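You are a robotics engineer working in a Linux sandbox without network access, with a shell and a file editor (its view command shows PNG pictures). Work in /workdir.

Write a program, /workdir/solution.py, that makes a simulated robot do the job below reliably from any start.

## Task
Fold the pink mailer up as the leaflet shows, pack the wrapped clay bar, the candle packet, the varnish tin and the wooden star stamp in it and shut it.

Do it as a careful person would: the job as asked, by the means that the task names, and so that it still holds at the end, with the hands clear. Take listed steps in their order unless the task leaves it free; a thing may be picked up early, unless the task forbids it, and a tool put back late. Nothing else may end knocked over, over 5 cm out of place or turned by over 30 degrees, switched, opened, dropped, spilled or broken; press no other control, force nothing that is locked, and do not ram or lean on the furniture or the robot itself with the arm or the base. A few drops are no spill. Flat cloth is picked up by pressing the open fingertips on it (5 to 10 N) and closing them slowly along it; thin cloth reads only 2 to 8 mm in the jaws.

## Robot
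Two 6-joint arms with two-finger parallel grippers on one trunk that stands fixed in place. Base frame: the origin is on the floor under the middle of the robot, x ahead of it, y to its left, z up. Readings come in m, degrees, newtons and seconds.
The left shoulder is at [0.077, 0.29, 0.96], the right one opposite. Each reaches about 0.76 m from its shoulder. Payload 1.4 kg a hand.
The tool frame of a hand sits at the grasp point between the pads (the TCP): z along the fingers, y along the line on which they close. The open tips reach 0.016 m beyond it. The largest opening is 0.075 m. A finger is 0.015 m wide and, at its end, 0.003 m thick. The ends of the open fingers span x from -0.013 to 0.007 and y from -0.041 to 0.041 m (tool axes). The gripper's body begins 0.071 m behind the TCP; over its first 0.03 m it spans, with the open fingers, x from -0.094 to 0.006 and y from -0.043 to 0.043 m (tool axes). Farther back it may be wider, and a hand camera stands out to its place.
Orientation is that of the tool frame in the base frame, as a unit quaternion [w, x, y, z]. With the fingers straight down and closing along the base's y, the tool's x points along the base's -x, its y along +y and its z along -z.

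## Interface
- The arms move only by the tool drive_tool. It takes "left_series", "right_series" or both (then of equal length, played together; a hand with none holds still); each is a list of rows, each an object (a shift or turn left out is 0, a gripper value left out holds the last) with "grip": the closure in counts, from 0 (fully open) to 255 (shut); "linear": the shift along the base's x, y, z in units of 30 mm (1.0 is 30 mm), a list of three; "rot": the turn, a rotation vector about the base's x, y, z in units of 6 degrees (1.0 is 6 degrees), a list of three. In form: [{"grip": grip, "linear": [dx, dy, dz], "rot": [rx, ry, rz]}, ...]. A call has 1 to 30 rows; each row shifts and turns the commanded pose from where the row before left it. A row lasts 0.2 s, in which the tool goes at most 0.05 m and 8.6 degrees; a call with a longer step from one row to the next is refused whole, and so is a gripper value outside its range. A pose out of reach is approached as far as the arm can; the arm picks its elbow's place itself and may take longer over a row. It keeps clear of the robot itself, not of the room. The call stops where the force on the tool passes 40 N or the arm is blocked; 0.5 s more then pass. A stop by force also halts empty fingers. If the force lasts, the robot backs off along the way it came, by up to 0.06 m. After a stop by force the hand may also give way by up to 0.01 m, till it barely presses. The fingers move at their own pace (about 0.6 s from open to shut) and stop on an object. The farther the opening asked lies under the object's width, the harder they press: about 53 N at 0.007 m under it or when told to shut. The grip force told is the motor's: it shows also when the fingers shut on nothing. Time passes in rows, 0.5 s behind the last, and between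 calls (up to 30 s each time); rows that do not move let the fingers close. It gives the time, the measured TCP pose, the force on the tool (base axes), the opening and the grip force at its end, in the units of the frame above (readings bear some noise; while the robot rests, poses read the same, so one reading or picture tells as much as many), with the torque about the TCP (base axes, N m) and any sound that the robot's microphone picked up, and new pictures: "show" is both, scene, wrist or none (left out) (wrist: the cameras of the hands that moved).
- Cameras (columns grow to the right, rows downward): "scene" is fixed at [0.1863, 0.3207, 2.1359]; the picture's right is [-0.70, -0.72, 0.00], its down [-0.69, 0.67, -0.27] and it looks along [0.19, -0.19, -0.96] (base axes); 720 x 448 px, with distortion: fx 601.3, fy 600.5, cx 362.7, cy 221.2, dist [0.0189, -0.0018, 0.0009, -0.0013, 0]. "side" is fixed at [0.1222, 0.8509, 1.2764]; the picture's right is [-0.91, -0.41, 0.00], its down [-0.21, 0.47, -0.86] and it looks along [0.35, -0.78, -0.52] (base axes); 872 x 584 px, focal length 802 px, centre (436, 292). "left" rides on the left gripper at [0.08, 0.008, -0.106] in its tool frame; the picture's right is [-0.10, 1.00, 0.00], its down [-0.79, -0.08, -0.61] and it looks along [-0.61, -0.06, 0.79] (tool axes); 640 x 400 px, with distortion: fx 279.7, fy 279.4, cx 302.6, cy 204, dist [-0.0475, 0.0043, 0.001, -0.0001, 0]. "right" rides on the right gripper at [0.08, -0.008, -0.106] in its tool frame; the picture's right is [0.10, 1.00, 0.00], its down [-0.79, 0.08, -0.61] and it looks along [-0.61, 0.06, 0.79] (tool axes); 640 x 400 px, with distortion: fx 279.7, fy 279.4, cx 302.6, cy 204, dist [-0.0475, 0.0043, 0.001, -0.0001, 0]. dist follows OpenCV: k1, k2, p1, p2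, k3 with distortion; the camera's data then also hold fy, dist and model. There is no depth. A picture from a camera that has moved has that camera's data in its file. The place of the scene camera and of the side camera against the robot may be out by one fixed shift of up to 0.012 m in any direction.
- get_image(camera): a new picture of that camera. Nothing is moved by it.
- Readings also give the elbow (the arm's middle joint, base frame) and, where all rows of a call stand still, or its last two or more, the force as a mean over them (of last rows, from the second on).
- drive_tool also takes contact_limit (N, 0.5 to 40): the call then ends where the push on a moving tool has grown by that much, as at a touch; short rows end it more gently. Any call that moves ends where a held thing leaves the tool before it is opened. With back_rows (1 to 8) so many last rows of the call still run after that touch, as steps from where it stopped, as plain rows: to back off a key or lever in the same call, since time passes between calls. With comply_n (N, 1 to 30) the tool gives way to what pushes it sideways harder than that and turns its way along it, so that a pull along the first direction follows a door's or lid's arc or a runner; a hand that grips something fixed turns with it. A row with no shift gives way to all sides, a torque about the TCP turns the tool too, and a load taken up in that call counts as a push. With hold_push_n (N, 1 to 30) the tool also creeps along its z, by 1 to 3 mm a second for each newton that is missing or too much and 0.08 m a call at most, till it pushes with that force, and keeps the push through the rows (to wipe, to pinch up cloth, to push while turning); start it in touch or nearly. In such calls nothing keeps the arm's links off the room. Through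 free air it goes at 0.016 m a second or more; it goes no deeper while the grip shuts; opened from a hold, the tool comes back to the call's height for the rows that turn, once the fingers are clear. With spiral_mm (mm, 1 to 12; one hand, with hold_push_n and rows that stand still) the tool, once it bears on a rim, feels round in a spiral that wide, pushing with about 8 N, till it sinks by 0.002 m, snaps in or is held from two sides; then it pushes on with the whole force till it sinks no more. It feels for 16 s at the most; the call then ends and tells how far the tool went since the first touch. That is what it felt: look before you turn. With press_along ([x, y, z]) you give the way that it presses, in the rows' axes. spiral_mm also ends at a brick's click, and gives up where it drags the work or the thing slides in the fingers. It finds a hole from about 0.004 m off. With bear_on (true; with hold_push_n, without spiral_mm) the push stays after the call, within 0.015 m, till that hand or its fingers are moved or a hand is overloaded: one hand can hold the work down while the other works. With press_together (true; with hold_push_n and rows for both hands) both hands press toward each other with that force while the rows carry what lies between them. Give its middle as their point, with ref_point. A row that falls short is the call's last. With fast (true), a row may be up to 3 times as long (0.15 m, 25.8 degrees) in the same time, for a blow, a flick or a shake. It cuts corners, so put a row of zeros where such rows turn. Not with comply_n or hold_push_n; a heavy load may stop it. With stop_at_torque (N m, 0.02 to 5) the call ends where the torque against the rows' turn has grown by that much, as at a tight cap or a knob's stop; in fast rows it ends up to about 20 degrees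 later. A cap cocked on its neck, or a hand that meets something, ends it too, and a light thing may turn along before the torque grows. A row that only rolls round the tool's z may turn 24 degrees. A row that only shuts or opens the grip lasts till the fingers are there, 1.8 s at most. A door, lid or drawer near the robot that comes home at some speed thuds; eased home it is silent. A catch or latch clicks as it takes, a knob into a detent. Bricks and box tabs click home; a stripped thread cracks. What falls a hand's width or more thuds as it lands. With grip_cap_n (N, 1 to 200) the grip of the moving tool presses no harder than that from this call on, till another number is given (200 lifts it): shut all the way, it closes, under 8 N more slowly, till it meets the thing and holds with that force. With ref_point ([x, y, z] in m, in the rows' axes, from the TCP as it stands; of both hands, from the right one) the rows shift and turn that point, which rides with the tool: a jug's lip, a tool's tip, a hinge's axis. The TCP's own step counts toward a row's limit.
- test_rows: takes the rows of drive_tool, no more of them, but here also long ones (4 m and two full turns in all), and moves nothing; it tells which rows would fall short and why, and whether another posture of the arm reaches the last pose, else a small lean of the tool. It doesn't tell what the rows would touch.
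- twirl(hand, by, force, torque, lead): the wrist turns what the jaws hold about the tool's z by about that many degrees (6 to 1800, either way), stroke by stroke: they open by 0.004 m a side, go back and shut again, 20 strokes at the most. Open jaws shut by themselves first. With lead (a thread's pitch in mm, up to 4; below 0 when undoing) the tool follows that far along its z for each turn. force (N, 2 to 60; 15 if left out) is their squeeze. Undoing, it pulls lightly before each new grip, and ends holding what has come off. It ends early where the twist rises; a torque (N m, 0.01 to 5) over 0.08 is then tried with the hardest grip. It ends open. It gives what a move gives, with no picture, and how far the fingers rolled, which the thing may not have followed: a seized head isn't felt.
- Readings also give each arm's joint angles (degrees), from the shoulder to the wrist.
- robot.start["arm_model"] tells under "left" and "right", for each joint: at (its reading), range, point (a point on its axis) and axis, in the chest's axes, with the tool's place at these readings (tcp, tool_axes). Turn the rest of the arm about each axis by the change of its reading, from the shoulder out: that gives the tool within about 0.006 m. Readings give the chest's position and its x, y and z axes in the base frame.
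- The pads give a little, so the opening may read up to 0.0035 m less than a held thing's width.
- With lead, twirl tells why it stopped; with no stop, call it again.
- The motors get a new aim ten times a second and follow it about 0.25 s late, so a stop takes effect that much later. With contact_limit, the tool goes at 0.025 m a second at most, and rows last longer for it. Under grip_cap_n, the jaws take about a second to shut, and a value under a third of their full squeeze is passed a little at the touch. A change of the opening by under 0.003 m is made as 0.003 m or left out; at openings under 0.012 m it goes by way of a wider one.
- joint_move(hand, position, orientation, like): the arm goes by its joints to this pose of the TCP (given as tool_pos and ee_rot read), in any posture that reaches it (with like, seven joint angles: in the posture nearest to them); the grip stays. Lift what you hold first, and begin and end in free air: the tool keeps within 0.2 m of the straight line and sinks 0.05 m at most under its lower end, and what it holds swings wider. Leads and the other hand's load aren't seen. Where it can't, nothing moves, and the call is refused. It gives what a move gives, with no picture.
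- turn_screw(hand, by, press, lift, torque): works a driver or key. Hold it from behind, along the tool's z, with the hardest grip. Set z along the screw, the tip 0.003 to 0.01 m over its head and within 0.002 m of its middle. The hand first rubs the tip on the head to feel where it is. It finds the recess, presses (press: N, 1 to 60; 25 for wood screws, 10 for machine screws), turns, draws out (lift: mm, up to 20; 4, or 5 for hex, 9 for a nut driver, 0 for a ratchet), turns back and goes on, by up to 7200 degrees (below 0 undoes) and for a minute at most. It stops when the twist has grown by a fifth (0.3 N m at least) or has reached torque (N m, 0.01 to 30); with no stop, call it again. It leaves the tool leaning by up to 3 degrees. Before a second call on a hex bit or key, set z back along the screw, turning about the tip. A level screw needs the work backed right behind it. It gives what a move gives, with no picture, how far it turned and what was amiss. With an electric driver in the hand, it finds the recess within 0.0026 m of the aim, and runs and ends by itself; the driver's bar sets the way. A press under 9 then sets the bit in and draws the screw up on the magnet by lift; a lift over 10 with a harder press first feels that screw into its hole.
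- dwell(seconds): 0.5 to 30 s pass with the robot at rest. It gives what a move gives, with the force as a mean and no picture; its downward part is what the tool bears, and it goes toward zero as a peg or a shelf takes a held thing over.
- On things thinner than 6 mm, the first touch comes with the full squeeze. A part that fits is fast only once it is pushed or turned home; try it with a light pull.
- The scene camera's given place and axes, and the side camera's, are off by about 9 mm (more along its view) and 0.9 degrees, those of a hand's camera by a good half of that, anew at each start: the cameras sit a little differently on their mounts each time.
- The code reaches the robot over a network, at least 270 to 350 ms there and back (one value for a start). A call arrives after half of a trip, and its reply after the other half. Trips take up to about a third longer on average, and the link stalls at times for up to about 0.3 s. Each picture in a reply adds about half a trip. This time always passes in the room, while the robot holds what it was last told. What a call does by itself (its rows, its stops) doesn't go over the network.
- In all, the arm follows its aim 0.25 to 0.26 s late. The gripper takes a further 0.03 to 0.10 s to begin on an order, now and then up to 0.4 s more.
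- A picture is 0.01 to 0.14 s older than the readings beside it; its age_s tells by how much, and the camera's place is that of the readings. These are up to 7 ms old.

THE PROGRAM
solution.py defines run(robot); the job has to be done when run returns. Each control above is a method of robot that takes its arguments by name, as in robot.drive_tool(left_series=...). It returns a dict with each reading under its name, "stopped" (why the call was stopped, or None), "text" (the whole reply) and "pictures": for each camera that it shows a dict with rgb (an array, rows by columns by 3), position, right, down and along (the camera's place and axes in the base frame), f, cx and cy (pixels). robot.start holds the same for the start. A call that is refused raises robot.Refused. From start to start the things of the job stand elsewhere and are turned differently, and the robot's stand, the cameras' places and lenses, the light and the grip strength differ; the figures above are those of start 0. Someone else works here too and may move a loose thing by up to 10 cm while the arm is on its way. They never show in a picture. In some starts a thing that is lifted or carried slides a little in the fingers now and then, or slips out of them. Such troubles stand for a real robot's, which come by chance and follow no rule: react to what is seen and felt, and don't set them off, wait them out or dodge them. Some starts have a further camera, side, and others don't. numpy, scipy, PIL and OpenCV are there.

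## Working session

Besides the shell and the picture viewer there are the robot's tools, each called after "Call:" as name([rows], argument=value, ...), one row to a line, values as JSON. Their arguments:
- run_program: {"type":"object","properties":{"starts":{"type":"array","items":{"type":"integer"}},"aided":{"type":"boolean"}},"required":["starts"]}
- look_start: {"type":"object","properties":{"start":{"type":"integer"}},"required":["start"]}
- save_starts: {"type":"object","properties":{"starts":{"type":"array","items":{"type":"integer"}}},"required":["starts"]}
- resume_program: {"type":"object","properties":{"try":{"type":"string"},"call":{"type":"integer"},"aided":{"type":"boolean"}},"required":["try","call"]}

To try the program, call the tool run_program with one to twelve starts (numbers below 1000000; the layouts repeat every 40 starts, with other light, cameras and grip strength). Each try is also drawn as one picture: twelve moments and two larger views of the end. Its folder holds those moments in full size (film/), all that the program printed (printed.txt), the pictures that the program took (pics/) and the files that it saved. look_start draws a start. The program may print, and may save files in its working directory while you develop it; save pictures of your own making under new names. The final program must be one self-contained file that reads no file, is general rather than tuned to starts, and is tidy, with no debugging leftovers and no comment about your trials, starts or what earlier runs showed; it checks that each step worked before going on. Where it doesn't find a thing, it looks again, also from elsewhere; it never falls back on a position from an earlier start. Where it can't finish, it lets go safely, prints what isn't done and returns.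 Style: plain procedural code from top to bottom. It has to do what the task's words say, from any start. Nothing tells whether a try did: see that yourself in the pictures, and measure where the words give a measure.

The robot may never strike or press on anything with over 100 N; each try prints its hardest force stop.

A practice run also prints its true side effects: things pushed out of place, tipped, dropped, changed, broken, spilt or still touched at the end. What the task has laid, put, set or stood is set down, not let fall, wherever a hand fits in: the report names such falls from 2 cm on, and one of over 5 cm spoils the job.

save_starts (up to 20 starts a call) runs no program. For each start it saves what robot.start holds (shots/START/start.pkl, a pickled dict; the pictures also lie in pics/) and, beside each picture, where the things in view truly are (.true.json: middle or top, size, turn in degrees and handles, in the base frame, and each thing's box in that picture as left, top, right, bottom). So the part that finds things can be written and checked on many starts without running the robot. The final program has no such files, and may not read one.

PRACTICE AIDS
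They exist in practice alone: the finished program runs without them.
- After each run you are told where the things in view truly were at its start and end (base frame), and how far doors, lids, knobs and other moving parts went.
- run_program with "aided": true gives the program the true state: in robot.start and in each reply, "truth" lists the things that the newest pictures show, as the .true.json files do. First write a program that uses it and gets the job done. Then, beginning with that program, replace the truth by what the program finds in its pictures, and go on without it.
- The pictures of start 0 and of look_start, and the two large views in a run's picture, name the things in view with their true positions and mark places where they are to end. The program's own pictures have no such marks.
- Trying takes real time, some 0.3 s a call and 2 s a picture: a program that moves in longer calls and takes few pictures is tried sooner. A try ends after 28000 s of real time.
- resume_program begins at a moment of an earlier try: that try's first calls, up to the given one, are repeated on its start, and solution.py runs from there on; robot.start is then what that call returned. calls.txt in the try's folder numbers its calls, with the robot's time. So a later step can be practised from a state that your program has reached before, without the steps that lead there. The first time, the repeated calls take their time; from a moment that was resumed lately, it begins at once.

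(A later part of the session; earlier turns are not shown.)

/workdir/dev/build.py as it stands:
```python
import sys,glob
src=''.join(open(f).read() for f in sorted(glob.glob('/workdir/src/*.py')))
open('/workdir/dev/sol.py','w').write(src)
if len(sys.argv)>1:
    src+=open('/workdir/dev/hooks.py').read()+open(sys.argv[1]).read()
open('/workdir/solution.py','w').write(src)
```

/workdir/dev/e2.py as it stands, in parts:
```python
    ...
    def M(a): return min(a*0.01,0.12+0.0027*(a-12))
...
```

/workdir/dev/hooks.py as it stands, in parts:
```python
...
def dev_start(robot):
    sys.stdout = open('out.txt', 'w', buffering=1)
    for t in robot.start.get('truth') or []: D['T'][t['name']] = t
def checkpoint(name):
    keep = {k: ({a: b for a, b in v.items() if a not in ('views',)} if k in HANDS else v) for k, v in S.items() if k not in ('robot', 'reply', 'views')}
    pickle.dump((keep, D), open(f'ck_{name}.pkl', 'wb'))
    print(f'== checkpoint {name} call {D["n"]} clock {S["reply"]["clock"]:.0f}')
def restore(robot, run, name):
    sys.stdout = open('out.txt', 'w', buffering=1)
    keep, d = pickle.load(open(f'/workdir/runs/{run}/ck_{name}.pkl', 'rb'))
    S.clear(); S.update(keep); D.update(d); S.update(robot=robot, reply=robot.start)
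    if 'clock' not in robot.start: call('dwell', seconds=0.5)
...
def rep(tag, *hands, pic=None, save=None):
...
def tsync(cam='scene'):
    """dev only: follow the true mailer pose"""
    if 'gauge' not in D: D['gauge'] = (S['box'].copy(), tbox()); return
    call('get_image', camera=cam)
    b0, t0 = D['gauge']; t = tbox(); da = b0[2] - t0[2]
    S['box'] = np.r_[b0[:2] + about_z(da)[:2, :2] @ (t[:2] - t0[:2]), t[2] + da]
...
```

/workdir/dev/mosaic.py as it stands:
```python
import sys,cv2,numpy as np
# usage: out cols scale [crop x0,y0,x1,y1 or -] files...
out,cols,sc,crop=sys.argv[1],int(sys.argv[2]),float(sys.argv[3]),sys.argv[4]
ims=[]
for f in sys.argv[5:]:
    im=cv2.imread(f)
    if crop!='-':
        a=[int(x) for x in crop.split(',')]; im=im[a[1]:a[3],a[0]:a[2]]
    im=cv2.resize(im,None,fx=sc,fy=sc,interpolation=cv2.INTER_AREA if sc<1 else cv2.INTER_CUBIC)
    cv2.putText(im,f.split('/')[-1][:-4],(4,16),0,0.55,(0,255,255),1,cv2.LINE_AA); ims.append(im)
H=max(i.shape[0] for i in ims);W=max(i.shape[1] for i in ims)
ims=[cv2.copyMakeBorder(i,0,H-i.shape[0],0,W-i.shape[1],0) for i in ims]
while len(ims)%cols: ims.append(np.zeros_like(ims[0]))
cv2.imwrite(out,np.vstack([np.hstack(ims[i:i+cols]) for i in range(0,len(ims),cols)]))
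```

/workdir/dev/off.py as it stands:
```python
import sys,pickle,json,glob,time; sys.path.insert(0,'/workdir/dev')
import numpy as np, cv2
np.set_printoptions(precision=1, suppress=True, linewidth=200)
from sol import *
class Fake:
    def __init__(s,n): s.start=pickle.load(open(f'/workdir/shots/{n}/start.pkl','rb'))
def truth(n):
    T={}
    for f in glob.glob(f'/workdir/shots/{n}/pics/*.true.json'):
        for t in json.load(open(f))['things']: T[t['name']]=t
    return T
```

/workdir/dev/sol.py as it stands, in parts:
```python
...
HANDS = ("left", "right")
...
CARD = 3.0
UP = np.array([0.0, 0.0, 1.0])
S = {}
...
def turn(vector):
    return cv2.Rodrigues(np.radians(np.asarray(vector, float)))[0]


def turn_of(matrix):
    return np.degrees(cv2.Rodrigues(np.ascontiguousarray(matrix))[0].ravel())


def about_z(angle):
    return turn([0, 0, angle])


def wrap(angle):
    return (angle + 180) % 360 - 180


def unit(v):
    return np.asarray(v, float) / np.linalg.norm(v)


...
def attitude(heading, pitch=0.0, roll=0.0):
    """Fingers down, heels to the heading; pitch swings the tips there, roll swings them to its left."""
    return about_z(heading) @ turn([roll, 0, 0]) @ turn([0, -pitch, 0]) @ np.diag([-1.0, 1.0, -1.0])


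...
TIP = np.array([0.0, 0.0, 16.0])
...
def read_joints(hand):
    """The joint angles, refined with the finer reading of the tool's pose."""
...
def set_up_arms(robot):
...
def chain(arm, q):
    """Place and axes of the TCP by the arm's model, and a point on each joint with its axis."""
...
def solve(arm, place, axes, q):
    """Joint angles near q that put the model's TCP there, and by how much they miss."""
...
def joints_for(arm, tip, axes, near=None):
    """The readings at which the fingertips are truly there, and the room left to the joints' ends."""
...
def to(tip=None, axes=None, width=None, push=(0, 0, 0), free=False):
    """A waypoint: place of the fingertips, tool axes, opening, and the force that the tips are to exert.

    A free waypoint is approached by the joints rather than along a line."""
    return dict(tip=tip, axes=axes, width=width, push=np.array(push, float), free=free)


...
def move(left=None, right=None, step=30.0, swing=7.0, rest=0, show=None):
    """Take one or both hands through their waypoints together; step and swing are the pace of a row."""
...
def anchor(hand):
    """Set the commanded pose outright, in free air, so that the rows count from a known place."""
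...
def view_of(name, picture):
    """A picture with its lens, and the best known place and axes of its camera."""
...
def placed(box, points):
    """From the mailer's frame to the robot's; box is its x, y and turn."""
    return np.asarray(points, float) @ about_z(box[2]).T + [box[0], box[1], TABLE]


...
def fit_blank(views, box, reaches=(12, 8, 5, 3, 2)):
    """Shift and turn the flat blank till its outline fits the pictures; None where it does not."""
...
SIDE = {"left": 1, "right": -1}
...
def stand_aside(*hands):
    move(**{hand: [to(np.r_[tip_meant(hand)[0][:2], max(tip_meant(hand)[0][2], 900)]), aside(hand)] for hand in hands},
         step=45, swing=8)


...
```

Call:
resume_program(try="017_start13", call=34, aided=true)

```text
start 13: the program ran to its end; ended at 175 s after 33 calls; force stops 0; side effects: kit box is still touched; picture: runs/019_start13/film.png
truly, at the start (base frame, m): pink mailer middle [0.466, -0.103, 0.741], turned -84.0 degrees; wrapped clay bar middle [0.591, 0.197, 0.749], turned 14.0 degrees; pink mailer inside top [0.47, -0.103, 0.743], turned -84.0 degrees; candle packet middle [0.428, 0.214, 0.749], turned 76.0 degrees; varnish tin middle [0.506, -0.365, 0.749], turned 58.0 degrees; wooden star stamp middle [0.551, -0.446, 0.749], turned -12.0 degrees; pink mailer right front ear middle [0.393, -0.226, 0.741], turned to -0.0 degrees (shut 90.0, open 0.0); pink mailer front wall middle [0.381, -0.112, 0.741], turned to 0.0 degrees (shut 90.0, open 0.0); pink mailer right outer wall middle [0.478, -0.225, 0.741], turned to -0.0 degrees (shut 90.0, open 0.0); pink mailer right wall top middle [0.482, -0.258, 0.741], turned to 0.0 degrees (shut 90.0, open 0.0); pink mailer right inner wall middle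 [0.485, -0.29, 0.741], turned to 0.0 degrees (shut 90.0, open 0.0); pink mailer left front ear middle [0.37, 0.003, 0.741], turned to -0.0 degrees (shut 90.0, open 0.0); pink mailer right back ear middle [0.562, -0.209, 0.741], turned to 0.0 degrees (shut 90.0, open 0.0); pink mailer left wall top middle [0.45, 0.052, 0.741], turned to 0.0 degrees (shut 90.0, open 0.0); pink mailer left outer wall middle [0.454, 0.019, 0.741], turned to -0.0 degrees (shut 90.0, open 0.0); pink mailer left inner wall middle [0.447, 0.084, 0.741], turned to 0.0 degrees (shut 90.0, open 0.0)
truly, at the end (base frame, m): pink mailer middle [0.442, -0.107, 0.741], turned -85.0 degrees; wrapped clay bar middle [0.591, 0.197, 0.749], turned 14.0 degrees; pink mailer inside top [0.446, -0.107, 0.743], turned -85.0 degrees; candle packet middle [0.428, 0.214, 0.749], turned 76.0 degrees; varnish tin middle [0.506, -0.365, 0.749], turned 58.0 degrees; wooden star stamp middle [0.551, -0.446, 0.749], turned -12.0 degrees; pink mailer front wall middle [0.383, -0.113, 0.771], turned to 83.8 degrees (shut 90.0, open 0.0); pink mailer back wall middle [0.528, -0.1, 0.742], turned to 0.1 degrees (shut 90.0, open 0.0); pink mailer left front ear middle [0.371, 0.001, 0.769], turned to -4.4 degrees (shut 90.0, open 0.0); pink mailer right outer wall middle [0.454, -0.23, 0.742], turned to 0.1 degrees (shut 90.0, open 0.0); pink mailer right back ear middle [0.537, -0.214, 0.742], turned to 0.0 degrees (shut 90.0, open 0.0); pink mailer left outer wall middle [0.431, 0.015, 0.742], turned to 0.0 degrees (shut 90.0, open 0.0); pink mailer right front ear middle [0.392, -0.227, 0.769], turned to -4.4 degrees (shut 90.0, open 0.0); pink mailer right wall top middle [0.456, -0.263, 0.742], turned to -0.0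 degrees (shut 90.0, open 0.0); pink mailer left wall top middle [0.428, 0.048, 0.742], turned to -0.0 degrees (shut 90.0, open 0.0); pink mailer lid middle [0.612, -0.092, 0.742], turned to -0.1 degrees (shut 90.0, open 0.0)
truly, parts that move: pink mailer right front ear turns from 90 (shut) to 0 (open) degrees: -0 at the start, -16.3 to -0 on the way, -4.4 at the end; pink mailer front wall turns from 90 (shut) to 0 (open) degrees: 0 at the start, 0 to 142.4 on the way, 83.8 at the end; pink mailer right outer wall turns from 90 (shut) to 0 (open) degrees: -0 at the start, -0 to 0.2 on the way, 0.1 at the end; pink mailer right wall top turns from 90 (shut) to 0 (open) degrees: 0 at the start, 0 to 0 on the way, -0 at the end; pink mailer right inner wall turns from 90 (shut) to 0 (open) degrees: 0 at the start, 0 to 0 on the way, -0 at the end; pink mailer left front ear turns from 90 (shut) to 0 (open) degrees: -0 at the start, -16.3 to -0 on the way, -4.4 at the end; pink mailer right back ear turns from 90 (shut) to 0 (open) degrees: 0 at the start, 0 to 0 on the way, 0 at the end; pink mailer left wall top turns from 90 (shut) to 0 (open) degrees: 0 at the start, 0 to 0 on the way, -0 at the end
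```

```bash
cd /workdir; cat runs/019*/out.txt | sed 's/|l \[[^]]*\]//; s/F\[[^]]*\]//'
```

```text
[36] to 30 [ -44.3 -102.9   17.8] push [-0.   0.3  0.5]   e[ 0.8 -4.1 -2.3]  w0 | 
[37] to 50 [-45.1 -90.8  33.2] push [-0.1  3.4  2.7]   e[ 0.1 -0.8 -0.3]  w0 | 
[38] to 70 [-46.  -72.9  44.8] push [-0.1  6.   2.1]   e[-0.9  4.2  1.9]  w0 | 
[39] to 90 [-47.5 -52.1  51.1] push [-0.   7.1  0.1]   e[-2.3  9.5  3.7]  w0 | 
[40] to 110 [-49.5 -36.9  47.2] push [ 0.1  6.9 -2.7]   e[-4.3  8.7  0.8]  w0 | 
[41] to 120 [-49.4 -30.4  43. ] push [ 0.3  5.8 -4. ] M[ 442. -107.  -85.] z1 t0 F=124  e[-4.2  7.5 -0.8]  w0 | 
[42] to 120 [-49.2 -30.1  42.5] push [ 0.5  4.9 -3.6] M[ 442. -107.  -85.] z1 t0 F=125  e[-4.   7.9 -1.3]  w0 | 
[43]  | M[ 442. -107.  -85.] z1 t0 F=125
[45] back 52 [-44.8 -84.7  42.3]  e[0.3 1.8 5.1]  w0 | M[ 442. -107.  -85.] z1 t0 F=70
[46] to 62 [-43.  -81.7  43.4] push [0.  0.4 0.2]   e[2.1 0.9 3.8]  w0 | 
[47] to 82 [-46.6 -63.8  49.1] push [-0.   2.8 -0. ]   e[-1.5  4.2  2.9]  w0 | 
[48] to 102 [-48.4 -44.   49.3] push [ 0.1  5.4 -1.8]   e[-3.3  8.   1.8]  w0 | 
[49] to 122 [-50.  -27.5  41.4] push [ 0.3  6.5 -5.2]   e[-4.9  9.  -1.8]  w0 | 
[50] to 142 [-50.3 -26.5  37.5] push [ 0.4  4.  -7.8]   e[-5.2 -3.   3.6]  w0 | 
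[51] to 150 [-50.4 -26.   36.5] push [ 1.   3.8 -9.8] M[ 442. -107.  -85.] z1 t0 F=132  e[-5.2 -6.8  7.5]  w0 | 
[52] to 150 [-50.5 -25.9  35.6] push [  1.8   5.2 -11.5] M[ 442. -107.  -85.] z1 t0 F=132  e[-5.3 -6.7  6.6]  w0 | 
[53]  | M[ 442. -107.  -85.] z1 t0 F=132
[55] back 70 [-46.2 -79.4  41.6]  e[-1.1  0.4 -0.3]  w0 | M[ 442. -107.  -85.] z1 t0 F=78
[56] to 80 [-45.3 -69.1  45.5] push [-0.   0.5  0.1]   e[-0.2  0.4 -0.3]  w0 | 
[57] to 100 [-45.8 -50.9  48.9] push [-0.   3.1 -0.5]   e[-0.7  2.7  1.3]  w0 | 
[58] to 120 [-51.3 -30.8  42.8] push [ 0.1  5.4 -3.3]   e[-6.2  7.2 -1.1]  w0 | 
[59] to 140 [-51.4 -26.7  37. ] push [ 0.3  5.2 -7.2]   e[-6.2 -2.1  2. ]  w0 | 
[60] to 160 [-52.1 -25.6  34.8] push [  0.9   3.1 -10.7]   e[ -6.9 -10.5  12.6]  w0 | 
[61] to 175 [-51.9 -21.9  29.3] push [  2.1   2.6 -14.8] M[ 442. -107.  -85.] z1 t0 F=141 LFE=-11 RFE=-11  e[ -6.7 -10.8  18.5]  w0 | 
[62] to 175 [-52.5 -21.6  26.4] push [  3.5   5.2 -18.3] M[ 442. -107.  -85.] z1 t0 F=142 LFE=-16 RFE=-16  e[ -7.3 -10.5  15.5]  w0 | 
[63]  | M[ 442. -107.  -85.] z1 t0 F=142 LFE=-16 RFE=-16
[65] back 85 [-47.  -68.4  45.2]  e[-1.9  0.2 -1.3]  w0 | M[ 443. -107.  -85.] z1 t0 F=84 LFE=-4 RFE=-4
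== checkpoint up call 65 clock 153
[67] wait | M[ 442. -107.  -85.] z1 t0 F=84 LFE=-4 RFE=-4
```

```bash
cd /workdir
cd dev; export OMP_NUM_THREADS=1; cat > t10.py <<'EOF'
from off import *
F=Fake(13); set_up_arms(F)
for h in HANDS:
    arm=S[h]; q=np.array([0,0,90,0,90,0.]); p,a,P,L=chain(arm,q); print(h,p,a.T,'\n',np.c_[P,L])
q=S['left']['q']; p,a,P,L=chain(S['left'],q); print(q,(P-p)@a,L@a)
EOF
python3 t10.py; cd ..; python3 dev/mosaic.py tmp/a.png 2 1.3 300,0,872,440 runs/019_start13/a175_side.png runs/010_start22/s0_side.png
```

```text
left [ 565.5  300.  1240. ] [[-0.  0. -1.]
 [ 0.  1.  0.]
 [ 1. -0. -0.]] 
 [[  60.2  300.   919.     0.     0.    -1. ]
 [  80.2  300.   959.9    0.     1.     0. ]
 [  80.2  300.  1223.9    0.     1.    -0. ]
 [ 325.2  299.9 1283.9    0.     1.    -0. ]
 [ 399.2  300.  1323.5    0.    -0.     1. ]
 [ 434.5  300.  1284.    -1.     0.     0. ]]
right [ 565.6 -300.  1239.9] [[ 0.  0. -1.]
 [ 0.  1.  0.]
 [ 1. -0.  0.]] 
 [[  60.2 -300.   919.     0.     0.     1. ]
 [  80.2 -300.   959.9    0.     1.     0. ]
 [  80.2 -300.  1223.9    0.     1.     0. ]
 [ 325.2 -300.  1283.9    0.     1.    -0. ]
 [ 399.2 -300.  1323.4    0.    -0.    -1. ]
 [ 434.5 -300.  1283.9    1.    -0.     0. ]]
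[46.7 21.8 76.2 81.6 89.3 46.1] [[ 211.   269.6   68.7]
 [ 197.3  254.5   27.9]
 [ 130.5  180.6 -216.5]
 [ -43.3   -0.7 -240.3]
 [ -71.4  -28.5 -166.3]
 [ -44.    -0.  -131. ]] [[-0.   0.   1. ]
 [-0.7  0.7 -0. ]
 [-0.7  0.7 -0. ]
 [-0.7  0.7 -0. ]
 [-0.7 -0.7 -0. ]
 [-0.   0.  -1. ]]
```

View /workdir/tmp/a.png

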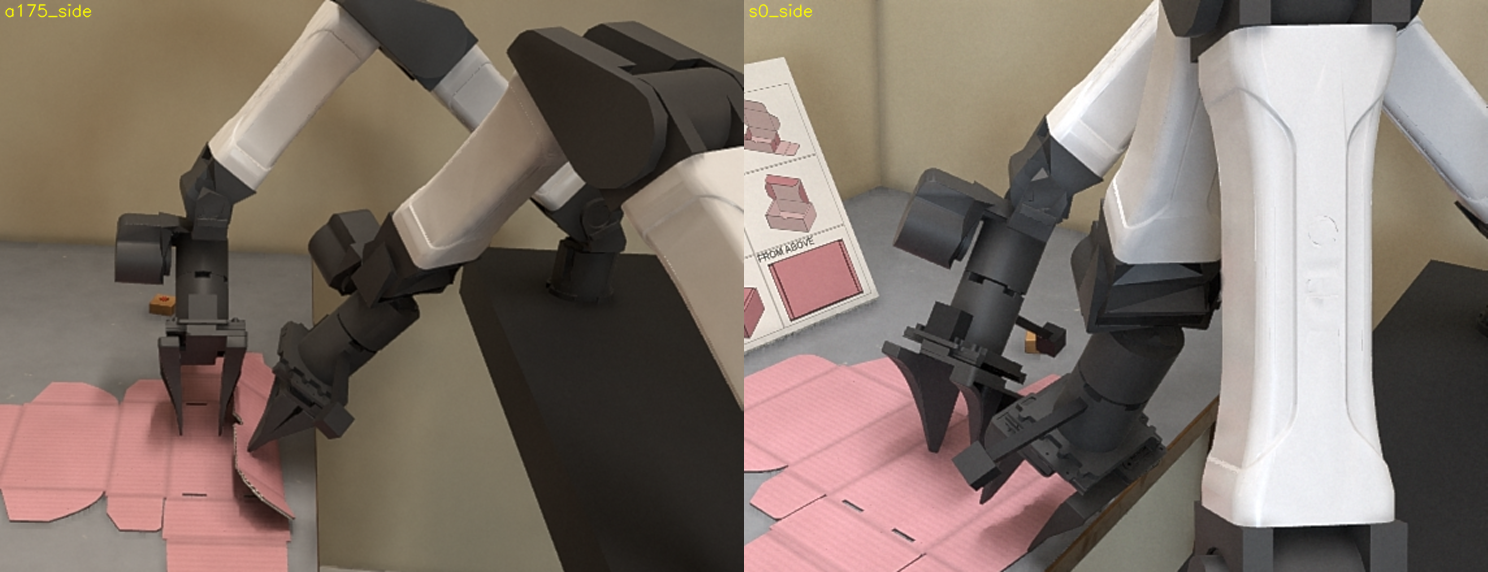

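```bash
cd /workdir; cat > src/a_shape.py <<'EOF'


# ---------------------------------------------------------------- the room that an arm takes up

def beads(start, end, first, last, count):
    """A row of balls, each as place and radius."""
    return np.linspace([*start, first], [*end, last], count)


# In the tool's axes, from the fingertips: the gripper with its camera, and one finger at the middle.
GRIPPER = np.vstack([beads((-44, 0, -182), (-44, 0, -120), 32, 32, 3), beads((-5, 0, -150), (80, 0, -126), 9, 18, 4)]
                    + [beads((x, -30, -102), (x, 30, -102), 17, 17, 3) for x in (-80, -44, -8)])
FINGER = np.vstack([beads((0, 2, -5), (-4, 10, -72), 5, 12, 6), beads((-22, 4, -30), (-84, 9, -76), 6, 11, 5)])


def balls(arm, q, width, cal=None):
    """The arm as balls: upper arm, forearm, wrist, gripper and fingers."""
    place, axes, p, lines = chain(arm, q)
    forearm = unit(p[3] - p[2])
    bend = p[2] + 72 * turn(-42 * lines[2]) @ forearm
    out = np.sign(lines[4] @ (p[4] - p[5])) * lines[4]
    hand = np.vstack([GRIPPER, FINGER + [0, width / 2, 0, 0], FINGER * [1, -1, 1, 1] - [0, width / 2, 0, 0]])
    hand[:, :3] = place + (hand[:, :3] + TIP) @ axes.T
    return np.vstack([beads(p[1], p[2], 42, 42, 6), beads(bend, p[3], 40, 34, 7),
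                      beads(p[3], p[4] - 40 * out, 34, 34, 3), beads(p[4] + 10 * out, p[4] + 28 * out, 36, 36, 2), hand])


def gap_between(a, b):
    return np.linalg.norm(a[:, None, :3] - b[None, :, :3], axis=2) - a[:, None, 3] - b[None, :, 3]
EOF
cat > dev/e3.py <<'EOF'
def run(robot):
    dev_start(robot); set_up_arms(robot)
    for h in HANDS: anchor(h)
    stand_aside(*HANDS)
    for h in HANDS: anchor(h)
    rng=np.random.default_rng(int(robot.start['left_tool_pos'][0]*1e4)); data=[]
    def rows(h,p,a,d,w):
        c=a@TIP; g=int(255*(1-w/75))
        return [dict(linear=((p-c-S[h]['sent'][0])/30).tolist(),rot=(turn_of(a@S[h]['sent'][1].T)/6).tolist(),grip=g)]+[dict(linear=(d/30).tolist())]*29
    def pose(h,x,y):
        while 1:
            a=attitude(-SIDE[h]*rng.uniform(-20,150),rng.uniform(-10,50),rng.uniform(-45,45))
            p=np.array([x+rng.uniform(-50,50),y+rng.uniform(-20,20),rng.uniform(720,850)])
            if a[2,2]<-0.55 and joints_for(S[h],p,a)[1]>3: return p,a
    def bb(h,p,a,w): return balls(S[h],joints_for(S[h],p,a)[0],w)
    while len(data)<170:
        w=rng.choice([0,75],2)
        x=rng.uniform(330,500); (pl,al),(pr,ar)=pose('left',x,20),pose('right',x,-20)
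        d=np.array([0,2.5,0])
        for k in range(0,60,4):
            if gap_between(bb('left',pl+k*d,al,w[0]),bb('right',pr-k*d,ar,w[1])).min()>-5: break
        if k==0: continue
        pl,pr=pl+(k+12)*d,pr-(k+12)*d
        t=robot.test_rows(left_series=rows('left',pl,al,-d,w[0]),right_series=rows('right',pr,ar,d,w[1]))['text']
        data.append(('arm',pl,al,pr,ar,d,w,t))
    while len(data)<250:
        p,a=pose('left',330,rng.uniform(-80,200)); d=np.array([-7.,0,0])
        t=robot.test_rows(left_series=rows('left',p,a,d,75))['text']
        data.append(('body',p,a,d,t))
    pickle.dump(data,open('oracle.pkl','wb'))
EOF
python3 dev/build.py dev/e3.py
```

```text
(no output)
```

Call:
run_program(starts=[13])

```text
start 13: the program ran to its end; ended at 102 s after 255 calls; force stops 0; side effects: none; picture: runs/020_start13/film.png
truly, at the start (base frame, m): pink mailer middle [0.466, -0.103, 0.741], turned -84.0 degrees; wrapped clay bar middle [0.591, 0.197, 0.749], turned 14.0 degrees; pink mailer inside top [0.47, -0.103, 0.743], turned -84.0 degrees; candle packet middle [0.428, 0.214, 0.749], turned 76.0 degrees; varnish tin middle [0.506, -0.365, 0.749], turned 58.0 degrees; wooden star stamp middle [0.551, -0.446, 0.749], turned -12.0 degrees; pink mailer right front ear middle [0.393, -0.226, 0.741], turned to -0.0 degrees (shut 90.0, open 0.0); pink mailer front wall middle [0.381, -0.112, 0.741], turned to 0.0 degrees (shut 90.0, open 0.0); pink mailer right outer wall middle [0.478, -0.225, 0.741], turned to -0.0 degrees (shut 90.0, open 0.0); pink mailer right wall top middle [0.482, -0.258, 0.741], turned to 0.0 degrees (shut 90.0, open 0.0); pink mailer right inner wall middle [0.485, -0.29, 0.741], turned to 0.0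 degrees (shut 90.0, open 0.0); pink mailer left front ear middle [0.37, 0.003, 0.741], turned to -0.0 degrees (shut 90.0, open 0.0); pink mailer right back ear middle [0.562, -0.209, 0.741], turned to 0.0 degrees (shut 90.0, open 0.0); pink mailer left wall top middle [0.45, 0.052, 0.741], turned to 0.0 degrees (shut 90.0, open 0.0); pink mailer left outer wall middle [0.454, 0.019, 0.741], turned to -0.0 degrees (shut 90.0, open 0.0); pink mailer left inner wall middle [0.447, 0.084, 0.741], turned to 0.0 degrees (shut 90.0, open 0.0)
truly, at the end (base frame, m): pink mailer middle [0.466, -0.103, 0.741], turned -84.0 degrees; wrapped clay bar middle [0.591, 0.197, 0.749], turned 14.0 degrees; pink mailer inside top [0.47, -0.103, 0.743], turned -84.0 degrees; candle packet middle [0.428, 0.214, 0.749], turned 76.0 degrees; varnish tin middle [0.506, -0.365, 0.749], turned 58.0 degrees; wooden star stamp middle [0.551, -0.446, 0.749], turned -12.0 degrees; pink mailer right front ear middle [0.393, -0.226, 0.741], turned to -0.0 degrees (shut 90.0, open 0.0); pink mailer right inner wall middle [0.485, -0.29, 0.741], turned to 0.0 degrees (shut 90.0, open 0.0); pink mailer right wall top middle [0.482, -0.258, 0.741], turned to 0.0 degrees (shut 90.0, open 0.0); roller hand crank middle [0.544, 0.638, 0.761], turned -82.0 degrees; pink mailer right outer wall middle [0.478, -0.225, 0.741], turned to -0.0 degrees (shut 90.0, open 0.0); pink mailer front wall middle [0.381, -0.112, 0.741], turned to 0.0 degrees (shut 90.0, open 0.0)
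truly, parts that move: pink mailer right front ear turns from 90 (shut) to 0 (open) degrees: -0 at the start, -0 to -0 on the way, -0 at the end; pink mailer front wall turns from 90 (shut) to 0 (open) degrees: 0 at the start, 0 to 0 on the way, 0 at the end; pink mailer right outer wall turns from 90 (shut) to 0 (open) degrees: -0 at the start, -0 to -0 on the way, -0 at the end; pink mailer right wall top turns from 90 (shut) to 0 (open) degrees: 0 at the start, 0 to 0 on the way, 0 at the end; pink mailer right inner wall turns from 90 (shut) to 0 (open) degrees: 0 at the start, 0 to 0 on the way, 0 at the end; pink mailer left front ear turns from 90 (shut) to 0 (open) degrees: -0 at the start, -0 to -0 on the way, -0 at the end; pink mailer right back ear turns from 90 (shut) to 0 (open) degrees: 0 at the start, 0 to 0 on the way, 0 at the end; pink mailer left wall top turns from 90 (shut) to 0 (open) degrees: 0 at the start, 0 to 0 on the way, 0 at the end
```

```bash
cd /workdir; python3 -c "
import pickle,glob
d=pickle.load(open(glob.glob('runs/020*/oracle.pkl')[0],'rb'))
for x in d[:3]+d[-3:]: print(x[-1][:500],'\n')"
```

```text
every row is in reach 

every row is in reach 

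every row is in reach 

left hand would fall short: row 14, 15, 16, 17, 18, 19, 20, 21, 22, 23, 24, 25, 26, 27, 28, 29, 30 (row 14: the arm would meet the robot's body; short by 0.008 m and 0.0 degrees; no clear posture reaches the last pose from here) 

left hand would fall short: row 11, 12, 13, 14, 15, 16, 17, 18, 19, 20, 21, 22, 23, 24, 25, 26, 27, 28, 29, 30 (row 11: the arm would meet the robot's body; short by 0.006 m and 0.0 degrees; no clear posture reaches the last pose from here) 

left hand would fall short: row 3, 4, 5, 6, 7, 8, 9, 10, 11, 12, 13, 14, 15, 16, 17, 18, 19, 20, 21, 22, 23, 24, 25, 26, 27, 28, 29, 30 (row 3: the arm would meet the robot's body; short by 0.003 m and 0.0 degrees; no clear posture reaches the last pose from here) 
```

```bash
cd /workdir; cat > dev/e3.py <<'EOF'
def run(robot):
    dev_start(robot); set_up_arms(robot)
    for h in HANDS: anchor(h)
    stand_aside(*HANDS)
    for h in HANDS: anchor(h)
    rng=np.random.default_rng(5); data=[]
    def rows(h,p,a,d,w):
        c=a@TIP; g=int(255*(1-w/75))
        return [dict(linear=((p-c-S[h]['sent'][0])/30).tolist(),rot=(turn_of(a@S[h]['sent'][1].T)/6).tolist(),grip=g)]+[dict(linear=(d/30).tolist())]*29
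    def pose(h,x,y,z):
        while 1:
            a=attitude(-SIDE[h]*rng.uniform(-20,150),rng.uniform(-10,50),rng.uniform(-45,45))
            p=np.array([x+rng.uniform(-50,50),y+rng.uniform(-20,20),z+rng.uniform(0,50)])
            if a[2,2]<-0.55 and joints_for(S[h],p,a)[1]>6: return p,a
    for i in range(16):
        x=rng.uniform(370,470); pr,ar=pose('right',x,-20,800); wr=[0,75][i%2]
        move(right=to(pr,ar,wr,free=True),step=45,swing=8,rest=2)
        qr=read_joints('right'); br=balls(S['right'],qr,wr); n=0
        while n<12:
            pl,al=pose('left',x,20,790); d=np.array([0,2.5,0])
            for k in range(0,120,4):
                if gap_between(balls(S['left'],joints_for(S['left'],pl+k*d,al)[0],75),br).min()>0: break
            if k==0: continue
            pl=pl+(k+14)*d; n+=1
            t=robot.test_rows(left_series=rows('left',pl,al,-d,75))['text']
            data.append((pl,al,-d,qr,S['right']['aim'],wr,t))
    pickle.dump(data,open('oracle.pkl','wb'))
EOF
python3 dev/build.py dev/e3.py
```

```text
(no output)
```

Call:
run_program(starts=[13], aided=true)

```text
start 13: the program ran to its end; ended at 130 s after 213 calls; force stops 0; side effects: none; picture: runs/021_start13/film.png
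truly, at the start (base frame, m): pink mailer middle [0.466, -0.103, 0.741], turned -84.0 degrees; wrapped clay bar middle [0.591, 0.197, 0.749], turned 14.0 degrees; pink mailer inside top [0.47, -0.103, 0.743], turned -84.0 degrees; candle packet middle [0.428, 0.214, 0.749], turned 76.0 degrees; varnish tin middle [0.506, -0.365, 0.749], turned 58.0 degrees; wooden star stamp middle [0.551, -0.446, 0.749], turned -12.0 degrees; pink mailer right front ear middle [0.393, -0.226, 0.741], turned to -0.0 degrees (shut 90.0, open 0.0); pink mailer front wall middle [0.381, -0.112, 0.741], turned to 0.0 degrees (shut 90.0, open 0.0); pink mailer right outer wall middle [0.478, -0.225, 0.741], turned to -0.0 degrees (shut 90.0, open 0.0); pink mailer right wall top middle [0.482, -0.258, 0.741], turned to 0.0 degrees (shut 90.0, open 0.0); pink mailer right inner wall middle [0.485, -0.29, 0.741], turned to 0.0 degrees (shut 90.0, open 0.0); pink mailer left front ear middle [0.37, 0.003, 0.741], turned to -0.0 degrees (shut 90.0, open 0.0); pink mailer right back ear middle [0.562, -0.209, 0.741], turned to 0.0 degrees (shut 90.0, open 0.0); pink mailer left wall top middle [0.45, 0.052, 0.741], turned to 0.0 degrees (shut 90.0, open 0.0); pink mailer left outer wall middle [0.454, 0.019, 0.741], turned to -0.0 degrees (shut 90.0, open 0.0); pink mailer left inner wall middle [0.447, 0.084, 0.741], turned to 0.0 degrees (shut 90.0, open 0.0)
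truly, at the end (base frame, m): pink mailer middle [0.466, -0.102, 0.742], turned -84.0 degrees; wrapped clay bar middle [0.591, 0.197, 0.749], turned 14.0 degrees; pink mailer inside top [0.47, -0.102, 0.743], turned -84.0 degrees; candle packet middle [0.428, 0.214, 0.749], turned 76.0 degrees; varnish tin middle [0.506, -0.365, 0.749], turned 58.0 degrees; wooden star stamp middle [0.551, -0.446, 0.749], turned -12.0 degrees; pink mailer left front ear middle [0.37, 0.004, 0.742], turned to 0.0 degrees (shut 90.0, open 0.0); pink mailer front wall middle [0.381, -0.11, 0.742], turned to 0.0 degrees (shut 90.0, open 0.0); pink mailer left outer wall middle [0.454, 0.02, 0.742], turned to 0.0 degrees (shut 90.0, open 0.0); pink mailer left wall top middle [0.451, 0.053, 0.742], turned to -0.0 degrees (shut 90.0, open 0.0); pink mailer left inner wall middle [0.448, 0.085, 0.742], turned to -0.0 degrees (shut 90.0, open 0.0); pink mailer left back ear middle [0.539, 0.021, 0.742], turned to 0.0 degrees (shut 90.0, open 0.0); pink mailer back wall middle [0.552, -0.094, 0.742], turned to -0.0 degrees (shut 90.0, open 0.0); pink mailer right front ear middle [0.393, -0.225, 0.742], turned to -0.0 degrees (shut 90.0, open 0.0); pink mailer right outer wall middle [0.478, -0.224, 0.742], turned to 0.0 degrees (shut 90.0, open 0.0); pink mailer right back ear middle [0.561, -0.208, 0.742], turned to 0.0 degrees (shut 90.0, open 0.0)
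truly, parts that move: pink mailer right front ear turns from 90 (shut) to 0 (open) degrees: -0 at the start, -0 to -0 on the way, -0 at the end; pink mailer front wall turns from 90 (shut) to 0 (open) degrees: 0 at the start, 0 to 0 on the way, 0 at the end; pink mailer right outer wall turns from 90 (shut) to 0 (open) degrees: -0 at the start, -0 to -0 on the way, 0 at the end; pink mailer right wall top turns from 90 (shut) to 0 (open) degrees: 0 at the start, 0 to 0 on the way, -0 at the end; pink mailer right inner wall turns from 90 (shut) to 0 (open) degrees: 0 at the start, 0 to 0 on the way, 0 at the end; pink mailer left front ear turns from 90 (shut) to 0 (open) degrees: -0 at the start, -0 to -0 on the way, 0 at the end; pink mailer right back ear turns from 90 (shut) to 0 (open) degrees: 0 at the start, 0 to 0 on the way, 0 at the end; pink mailer left wall top turns from 90 (shut) to 0 (open) degrees: 0 at the start, 0 to 0 on the way, -0 at the end
```

```bash
cd /workdir/dev; export OMP_NUM_THREADS=1; cat > t11.py <<'EOF'
from off import *
import re
set_up_arms(Fake(13))
d=pickle.load(open('/workdir/runs/020_start13/oracle.pkl','rb'))
print(sum('other arm' in x[-1] for x in d))
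def J(h,p,a):
    arm=S[h]; return solve(arm,p-a@TIP,a,joints_for(arm,p,a)[0])[0]
names=['up']*6+['fore']*7+['wr']*3+['j5']*2+['cyl']*3+['cam']*4+['body']*9+['f']*22
o=[]
for x in d:
    if x[0]!='body': continue
    m=re.search(r"row (\d+): the arm would meet the robot's body; short by ([\d.]+)",x[-1])
    if not m or int(m[1])<2: continue
    p=x[1]+x[3]*(int(m[1])-1.5); b=balls(S['left'],J('left',p,x[2]),75)[13:]
    low=b[:,2]-b[:,3]<925
    i=np.argmin(np.where(low,b[:,0]-b[:,3],1e9)); o.append((names[13+i],round(b[i,0]-b[i,3]),round(b[i,1]),round(b[i,2])))
print(sorted(o,key=lambda t:t[1]))
d=pickle.load(open('/workdir/runs/021_start13/oracle.pkl','rb')); o={}
for pl,al,dd,qr,ar,wr,t in d:
    m=re.search(r"row (\d+): the arm would meet the other arm",t)
    if not m: o.setdefault(t[:20],[]).append(0); continue
    g=gap_between(balls(S['left'],J('left',pl+dd*(int(m[1])-1.5),al),75),balls(S['right'],qr,wr))
    i,j=np.unravel_index(g.argmin(),g.shape); o.setdefault('-'.join(sorted([names[i],names[j]])),[]).append(round(g.min()))
for k,v in o.items(): print(k,sorted(v))
EOF
python3 t11.py
```

```text
2
[('cam', 45, 109, 916), ('cam', 74, 160, 873), ('cam', 82, 203, 888), ('cam', 88, 33, 920), ('f', 94, 150, 870), ('f', 99, -65, 925), ('cam', 104, 251, 910), ('cam', 104, 218, 885), ('cam', 108, 233, 882), ('f', 111, 67, 908), ('cam', 115, 230, 896), ('cam', 118, 278, 905), ('f', 119, 67, 911), ('cam', 128, 192, 874), ('f', 138, 78, 909), ('f', 139, 154, 903), ('cam', 143, 283, 870), ('f', 144, -75, 891), ('wr', 145, 183, 947), ('f', 146, -39, 879), ('wr', 147, 148, 955), ('f', 148, -54, 922), ('wr', 149, 153, 958), ('cam', 149, 296, 906), ('f', 150, 149, 774), ('cam', 151, 276, 937), ('cam', 151, 48, 810), ('cam', 151, 28, 856), ('cyl', 153, 122, 943), ('f', 154, 55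, 751), ('cam', 155, 93, 842), ('cam', 156, 93, 857), ('cam', 156, 32, 787), ('cam', 157, 177, 836), ('cam', 157, 304, 823), ('f', 157, 22, 860), ('f', 157, 71, 877), ('cam', 158, 68, 815), ('f', 158, -13, 871), ('f', 158, -32, 772), ('f', 158, 97, 863), ('wr', 158, 195, 945), ('f', 159, -10, 785), ('f', 159, 157, 847), ('f', 159, 99, 811), ('cam', 160, 140, 826), ('f', 160, 79, 867), ('f', 160, 185, 811), ('wr', 161, 105, 952), ('cam', 161, 328, 859), ('cam', 162, 286, 818), ('cam', 162, 64, 810), ('f', 162, 12, 868), ('cam', 163, 58, 851), ('f', 163, -58, 876), ('wr', 163, 171, 954), ('cam', 163, 166, 799), ('cam', 164, 144, 849), ('cam', 164, 54, 810), ('f', 164, 91, 810), ('cam', 165, 171, 821), ('f', 165, 60, 827), ('cam', 165, 62, 818), ('f', 166, -16, 859), ('f', 166, 207, 736), ('cam', 166, 0, 812), ('cam', 167, 54, 799), ('f', 167, 79, 826), ('f', 170, 136, 854), ('cam', 172, -25, 846), ('f', 172, -57, 824)]
every row is in reac [0, 0, 0, 0, 0, 0, 0, 0, 0, 0, 0, 0, 0, 0, 0, 0, 0, 0, 0, 0, 0, 0, 0, 0, 0, 0, 0, 0, 0, 0, 0, 0, 0, 0, 0, 0, 0, 0, 0, 0, 0, 0, 0, 0, 0, 0, 0, 0, 0, 0, 0, 0, 0, 0, 0, 0, 0, 0, 0, 0, 0, 0, 0, 0, 0, 0, 0, 0, 0, 0, 0, 0, 0, 0, 0, 0, 0, 0, 0, 0, 0, 0, 0, 0, 0, 0, 0, 0, 0, 0, 0, 0, 0, 0, 0, 0, 0, 0, 0, 0, 0, 0, 0, 0, 0, 0, 0, 0, 0, 0, 0, 0, 0, 0, 0, 0]
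body-body [-17, -16, -16, -14, -13, -13, -11]
j5-j5 [-17, -15, -12, -10, -9, -9, -8, -3, -2, -2, -2, 0, 0, 2]
body-j5 [-14, -14, -13, -13, -12, -11, -8, -8, -6, -5, -4, -1, 0, 0, 3]
j5-wr [-7, -1, 4, 4]
body-f [-22, -20, -20, -19, -16, -14, -13, -6, -6, -5, -4, -1, 2, 3]
f-j5 [4, 4, 5, 9, 11]
left hand would fall [0, 0]
cyl-f [7]
cam-j5 [-14, -14, -13, -9, -8, -4, -2, 2]
f-f [-15, -13, -9, 18]
cyl-j5 [-2, -2]
```

```bash
cd /workdir
cat > src/d_fold.py <<'EOF'


# ---------------------------------------------------------------- handling the card

CORNER = np.array([6.0, 0.0, 0.0])      # the corner of the shut fingertips that leads when they are pitched


def other(hand):
    return HANDS[1 - HANDS.index(hand)]


def at(x, y, z):
    return placed(S["box"], [x, y, z])


def along(x, y, z):
    return about_z(S["box"][2]) @ np.array([x, y, z], float)


def touch(point, axes, push=(0, 0, 0), part=CORNER, width=0.0, free=False):
    """A waypoint that brings a given part of the fingertips to a point."""
    return to(np.asarray(point, float) - axes @ part, axes, width, push, free)


def slide_blank(goal):
    """Press on the blank with both hands and carry it toward a pose, by one stroke."""
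    box = S["box"]
    swing = np.clip(wrap(goal[2] - box[2]), -50, 50)
    share = swing / wrap(goal[2] - box[2]) if abs(swing) == 50 else 1.0
    end = np.r_[box[:2] + (goal[:2] - box[:2]) * share, box[2] + swing]
    ways, lifts = {}, {}
    for hand in HANDS:
        spot = about_z(-box[2] - swing / 2) @ [0, 88 * SIDE[hand], 0] + [0, 0, CARD]
        axes = attitude(-62 * SIDE[hand], 25)
        path = [placed(box + (end - box) * k, spot) for k in np.linspace(0, 1, 6)]
        drag = [2.2 * unit(b - a + 1e-6) - 6 * UP for a, b in zip(path, path[1:])]
        lifts[hand] = touch(path[0] + 50 * UP, axes, free=True)
        ways[hand] = ([touch(path[0] + 6 * UP, axes), touch(path[0], axes, -6 * UP), touch(path[0], axes, drag[0])]
                      + [touch(p, axes, f) for p, f in zip(path[1:], drag)]
                      + [touch(path[-1], axes, -3 * UP), touch(path[-1] + 8 * UP, axes), touch(path[-1] + 70 * UP, axes)])
    move(**lifts, step=45, swing=8)
    move(**ways, step=14, rest=2, show="wrist")
    S["box"] = end
EOF
cat > dev/e2.py <<'EOF'
def run(robot):
    restore(robot,'009_start13','cal'); tsync()
    goal=np.array([455,-115,0.])
    for k in range(3):
        slide_blank(goal)
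        vs=[view_of(h,S['reply']['pictures'][h]) for h in HANDS]
        f=fit_blank(vs,S['box'],(30,20,12,8,5,3,2)); o=S['box']
        tsync('scene'); print('meant',o,'fit',f,'true',S['box'])
        if abs(wrap(S['box'][2]))<5: break
    for h,v in zip(HANDS,vs): cv2.imwrite(h+'.png',v['rgb'][:,:,::-1].astype(np.uint8))
    checkpoint('B')
    rep('',pic='scene side',save='B')
EOF
python3 dev/build.py dev/e2.py
```

```text
(no output)
```

Call:
resume_program(try="009_start13", call=19, aided=true)

```text
start 13: the program ran to its end; ended at 94 s after 11 calls; force stops 0; side effects: none; picture: runs/022_start13/film.png
truly, at the start (base frame, m): pink mailer middle [0.466, -0.103, 0.741], turned -84.0 degrees; wrapped clay bar middle [0.591, 0.197, 0.749], turned 14.0 degrees; pink mailer inside top [0.47, -0.103, 0.743], turned -84.0 degrees; candle packet middle [0.428, 0.214, 0.749], turned 76.0 degrees; varnish tin middle [0.506, -0.365, 0.749], turned 58.0 degrees; wooden star stamp middle [0.551, -0.446, 0.749], turned -12.0 degrees; pink mailer right front ear middle [0.393, -0.226, 0.741], turned to -0.0 degrees (shut 90.0, open 0.0); pink mailer front wall middle [0.381, -0.112, 0.741], turned to 0.0 degrees (shut 90.0, open 0.0); pink mailer right outer wall middle [0.478, -0.225, 0.741], turned to -0.0 degrees (shut 90.0, open 0.0); pink mailer right wall top middle [0.482, -0.258, 0.741], turned to 0.0 degrees (shut 90.0, open 0.0); pink mailer right inner wall middle [0.485, -0.29, 0.741], turned to 0.0 degrees (shut 90.0, open 0.0); pink mailer left front ear middle [0.37, 0.003, 0.741], turned to -0.0 degrees (shut 90.0, open 0.0); pink mailer right back ear middle [0.562, -0.209, 0.741], turned to 0.0 degrees (shut 90.0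, open 0.0); pink mailer left wall top middle [0.45, 0.052, 0.741], turned to 0.0 degrees (shut 90.0, open 0.0); pink mailer left outer wall middle [0.454, 0.019, 0.741], turned to -0.0 degrees (shut 90.0, open 0.0); pink mailer left inner wall middle [0.447, 0.084, 0.741], turned to 0.0 degrees (shut 90.0, open 0.0)
truly, at the end (base frame, m): pink mailer middle [0.479, -0.091, 0.742], turned -28.0 degrees; wrapped clay bar middle [0.588, 0.203, 0.749], turned 2.0 degrees; pink mailer inside top [0.481, -0.087, 0.743], turned -28.0 degrees; candle packet middle [0.428, 0.214, 0.749], turned 76.0 degrees; varnish tin middle [0.506, -0.365, 0.749], turned 58.0 degrees; wooden star stamp middle [0.551, -0.446, 0.749], turned -12.0 degrees; pink mailer left back ear middle [0.419, 0.039, 0.742], turned to 0.2 degrees (shut 90.0, open 0.0); pink mailer left outer wall middle [0.371, -0.032, 0.742], turned to 0.0 degrees (shut 90.0, open 0.0); pink mailer front wall middle [0.438, -0.166, 0.741], turned to 0.0 degrees (shut 90.0, open 0.0); pink mailer right front ear middle [0.54, -0.22, 0.742], turned to 0.3 degrees (shut 90.0, open 0.0); pink mailer left wall top middle [0.342, -0.016, 0.742], turned to -0.0 degrees (shut 90.0, open 0.0); pink mailer back wall middle [0.52, -0.015, 0.742], turned to -0.0 degrees (shut 90.0, open 0.0); pink mailer right outer wall middle [0.587, -0.149, 0.742], turned to 0.0 degrees (shut 90.0, open 0.0); pink mailer left inner wall middle [0.314, -0.001, 0.742], turned to -0.0 degrees (shut 90.0, open 0.0); pink mailer right wall top middle [0.616, -0.165, 0.742], turned to -0.0 degrees (shut 90.0, open 0.0); pink mailer left front ear middle [0.338, -0.11, 0.742], turned to 0.1 degrees (shut 90.0, open 0.0)
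truly, parts that move: pink mailer right front ear turns from 90 (shut) to 0 (open) degrees: -0 at the start, -0 to 0.3 on the way, 0.3 at the end; pink mailer front wall turns from 90 (shut) to 0 (open) degrees: 0 at the start, 0 to 0.1 on the way, 0 at the end; pink mailer right outer wall turns from 90 (shut) to 0 (open) degrees: -0 at the start, -0 to -0 on the way, 0 at the end; pink mailer right wall top turns from 90 (shut) to 0 (open) degrees: 0 at the start, 0 to 0 on the way, -0 at the end; pink mailer right inner wall turns from 90 (shut) to 0 (open) degrees: 0 at the start, 0 to 0 on the way, 0 at the end; pink mailer left front ear turns from 90 (shut) to 0 (open) degrees: -0 at the start, -0 to 0.1 on the way, 0.1 at the end; pink mailer right back ear turns from 90 (shut) to 0 (open) degrees: 0 at the start, 0 to 0.2 on the way, 0.2 at the end; pink mailer left wall top turns from 90 (shut) to 0 (open) degrees: 0 at the start, 0 to 0 on the way, -0 at the end
```

```bash
cd /workdir; cat runs/022*/out.txt; cd runs/022*; python3 ../../dev/mosaic.py ../../tmp/a.png 3 0.65 - left.png right.png B_scene.png
```

```text
meant [ 458.2 -114.9  -35.7] fit [ 518.9 -130.3  -36. ] true [ 466.  -108.9  -65.7]
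meant [ 457.6 -113.5  -15.7] fit [ 469.  -113.4  -35.1] true [ 475.2 -101.1  -44.7]
meant [ 455. -115.    0.] fit [424.8 -83.7  -8. ] true [ 476.2 -103.2  -29.7]
== checkpoint B call 28 clock 92
[30]  | M[479. -91. -28.] z2 t0 
```

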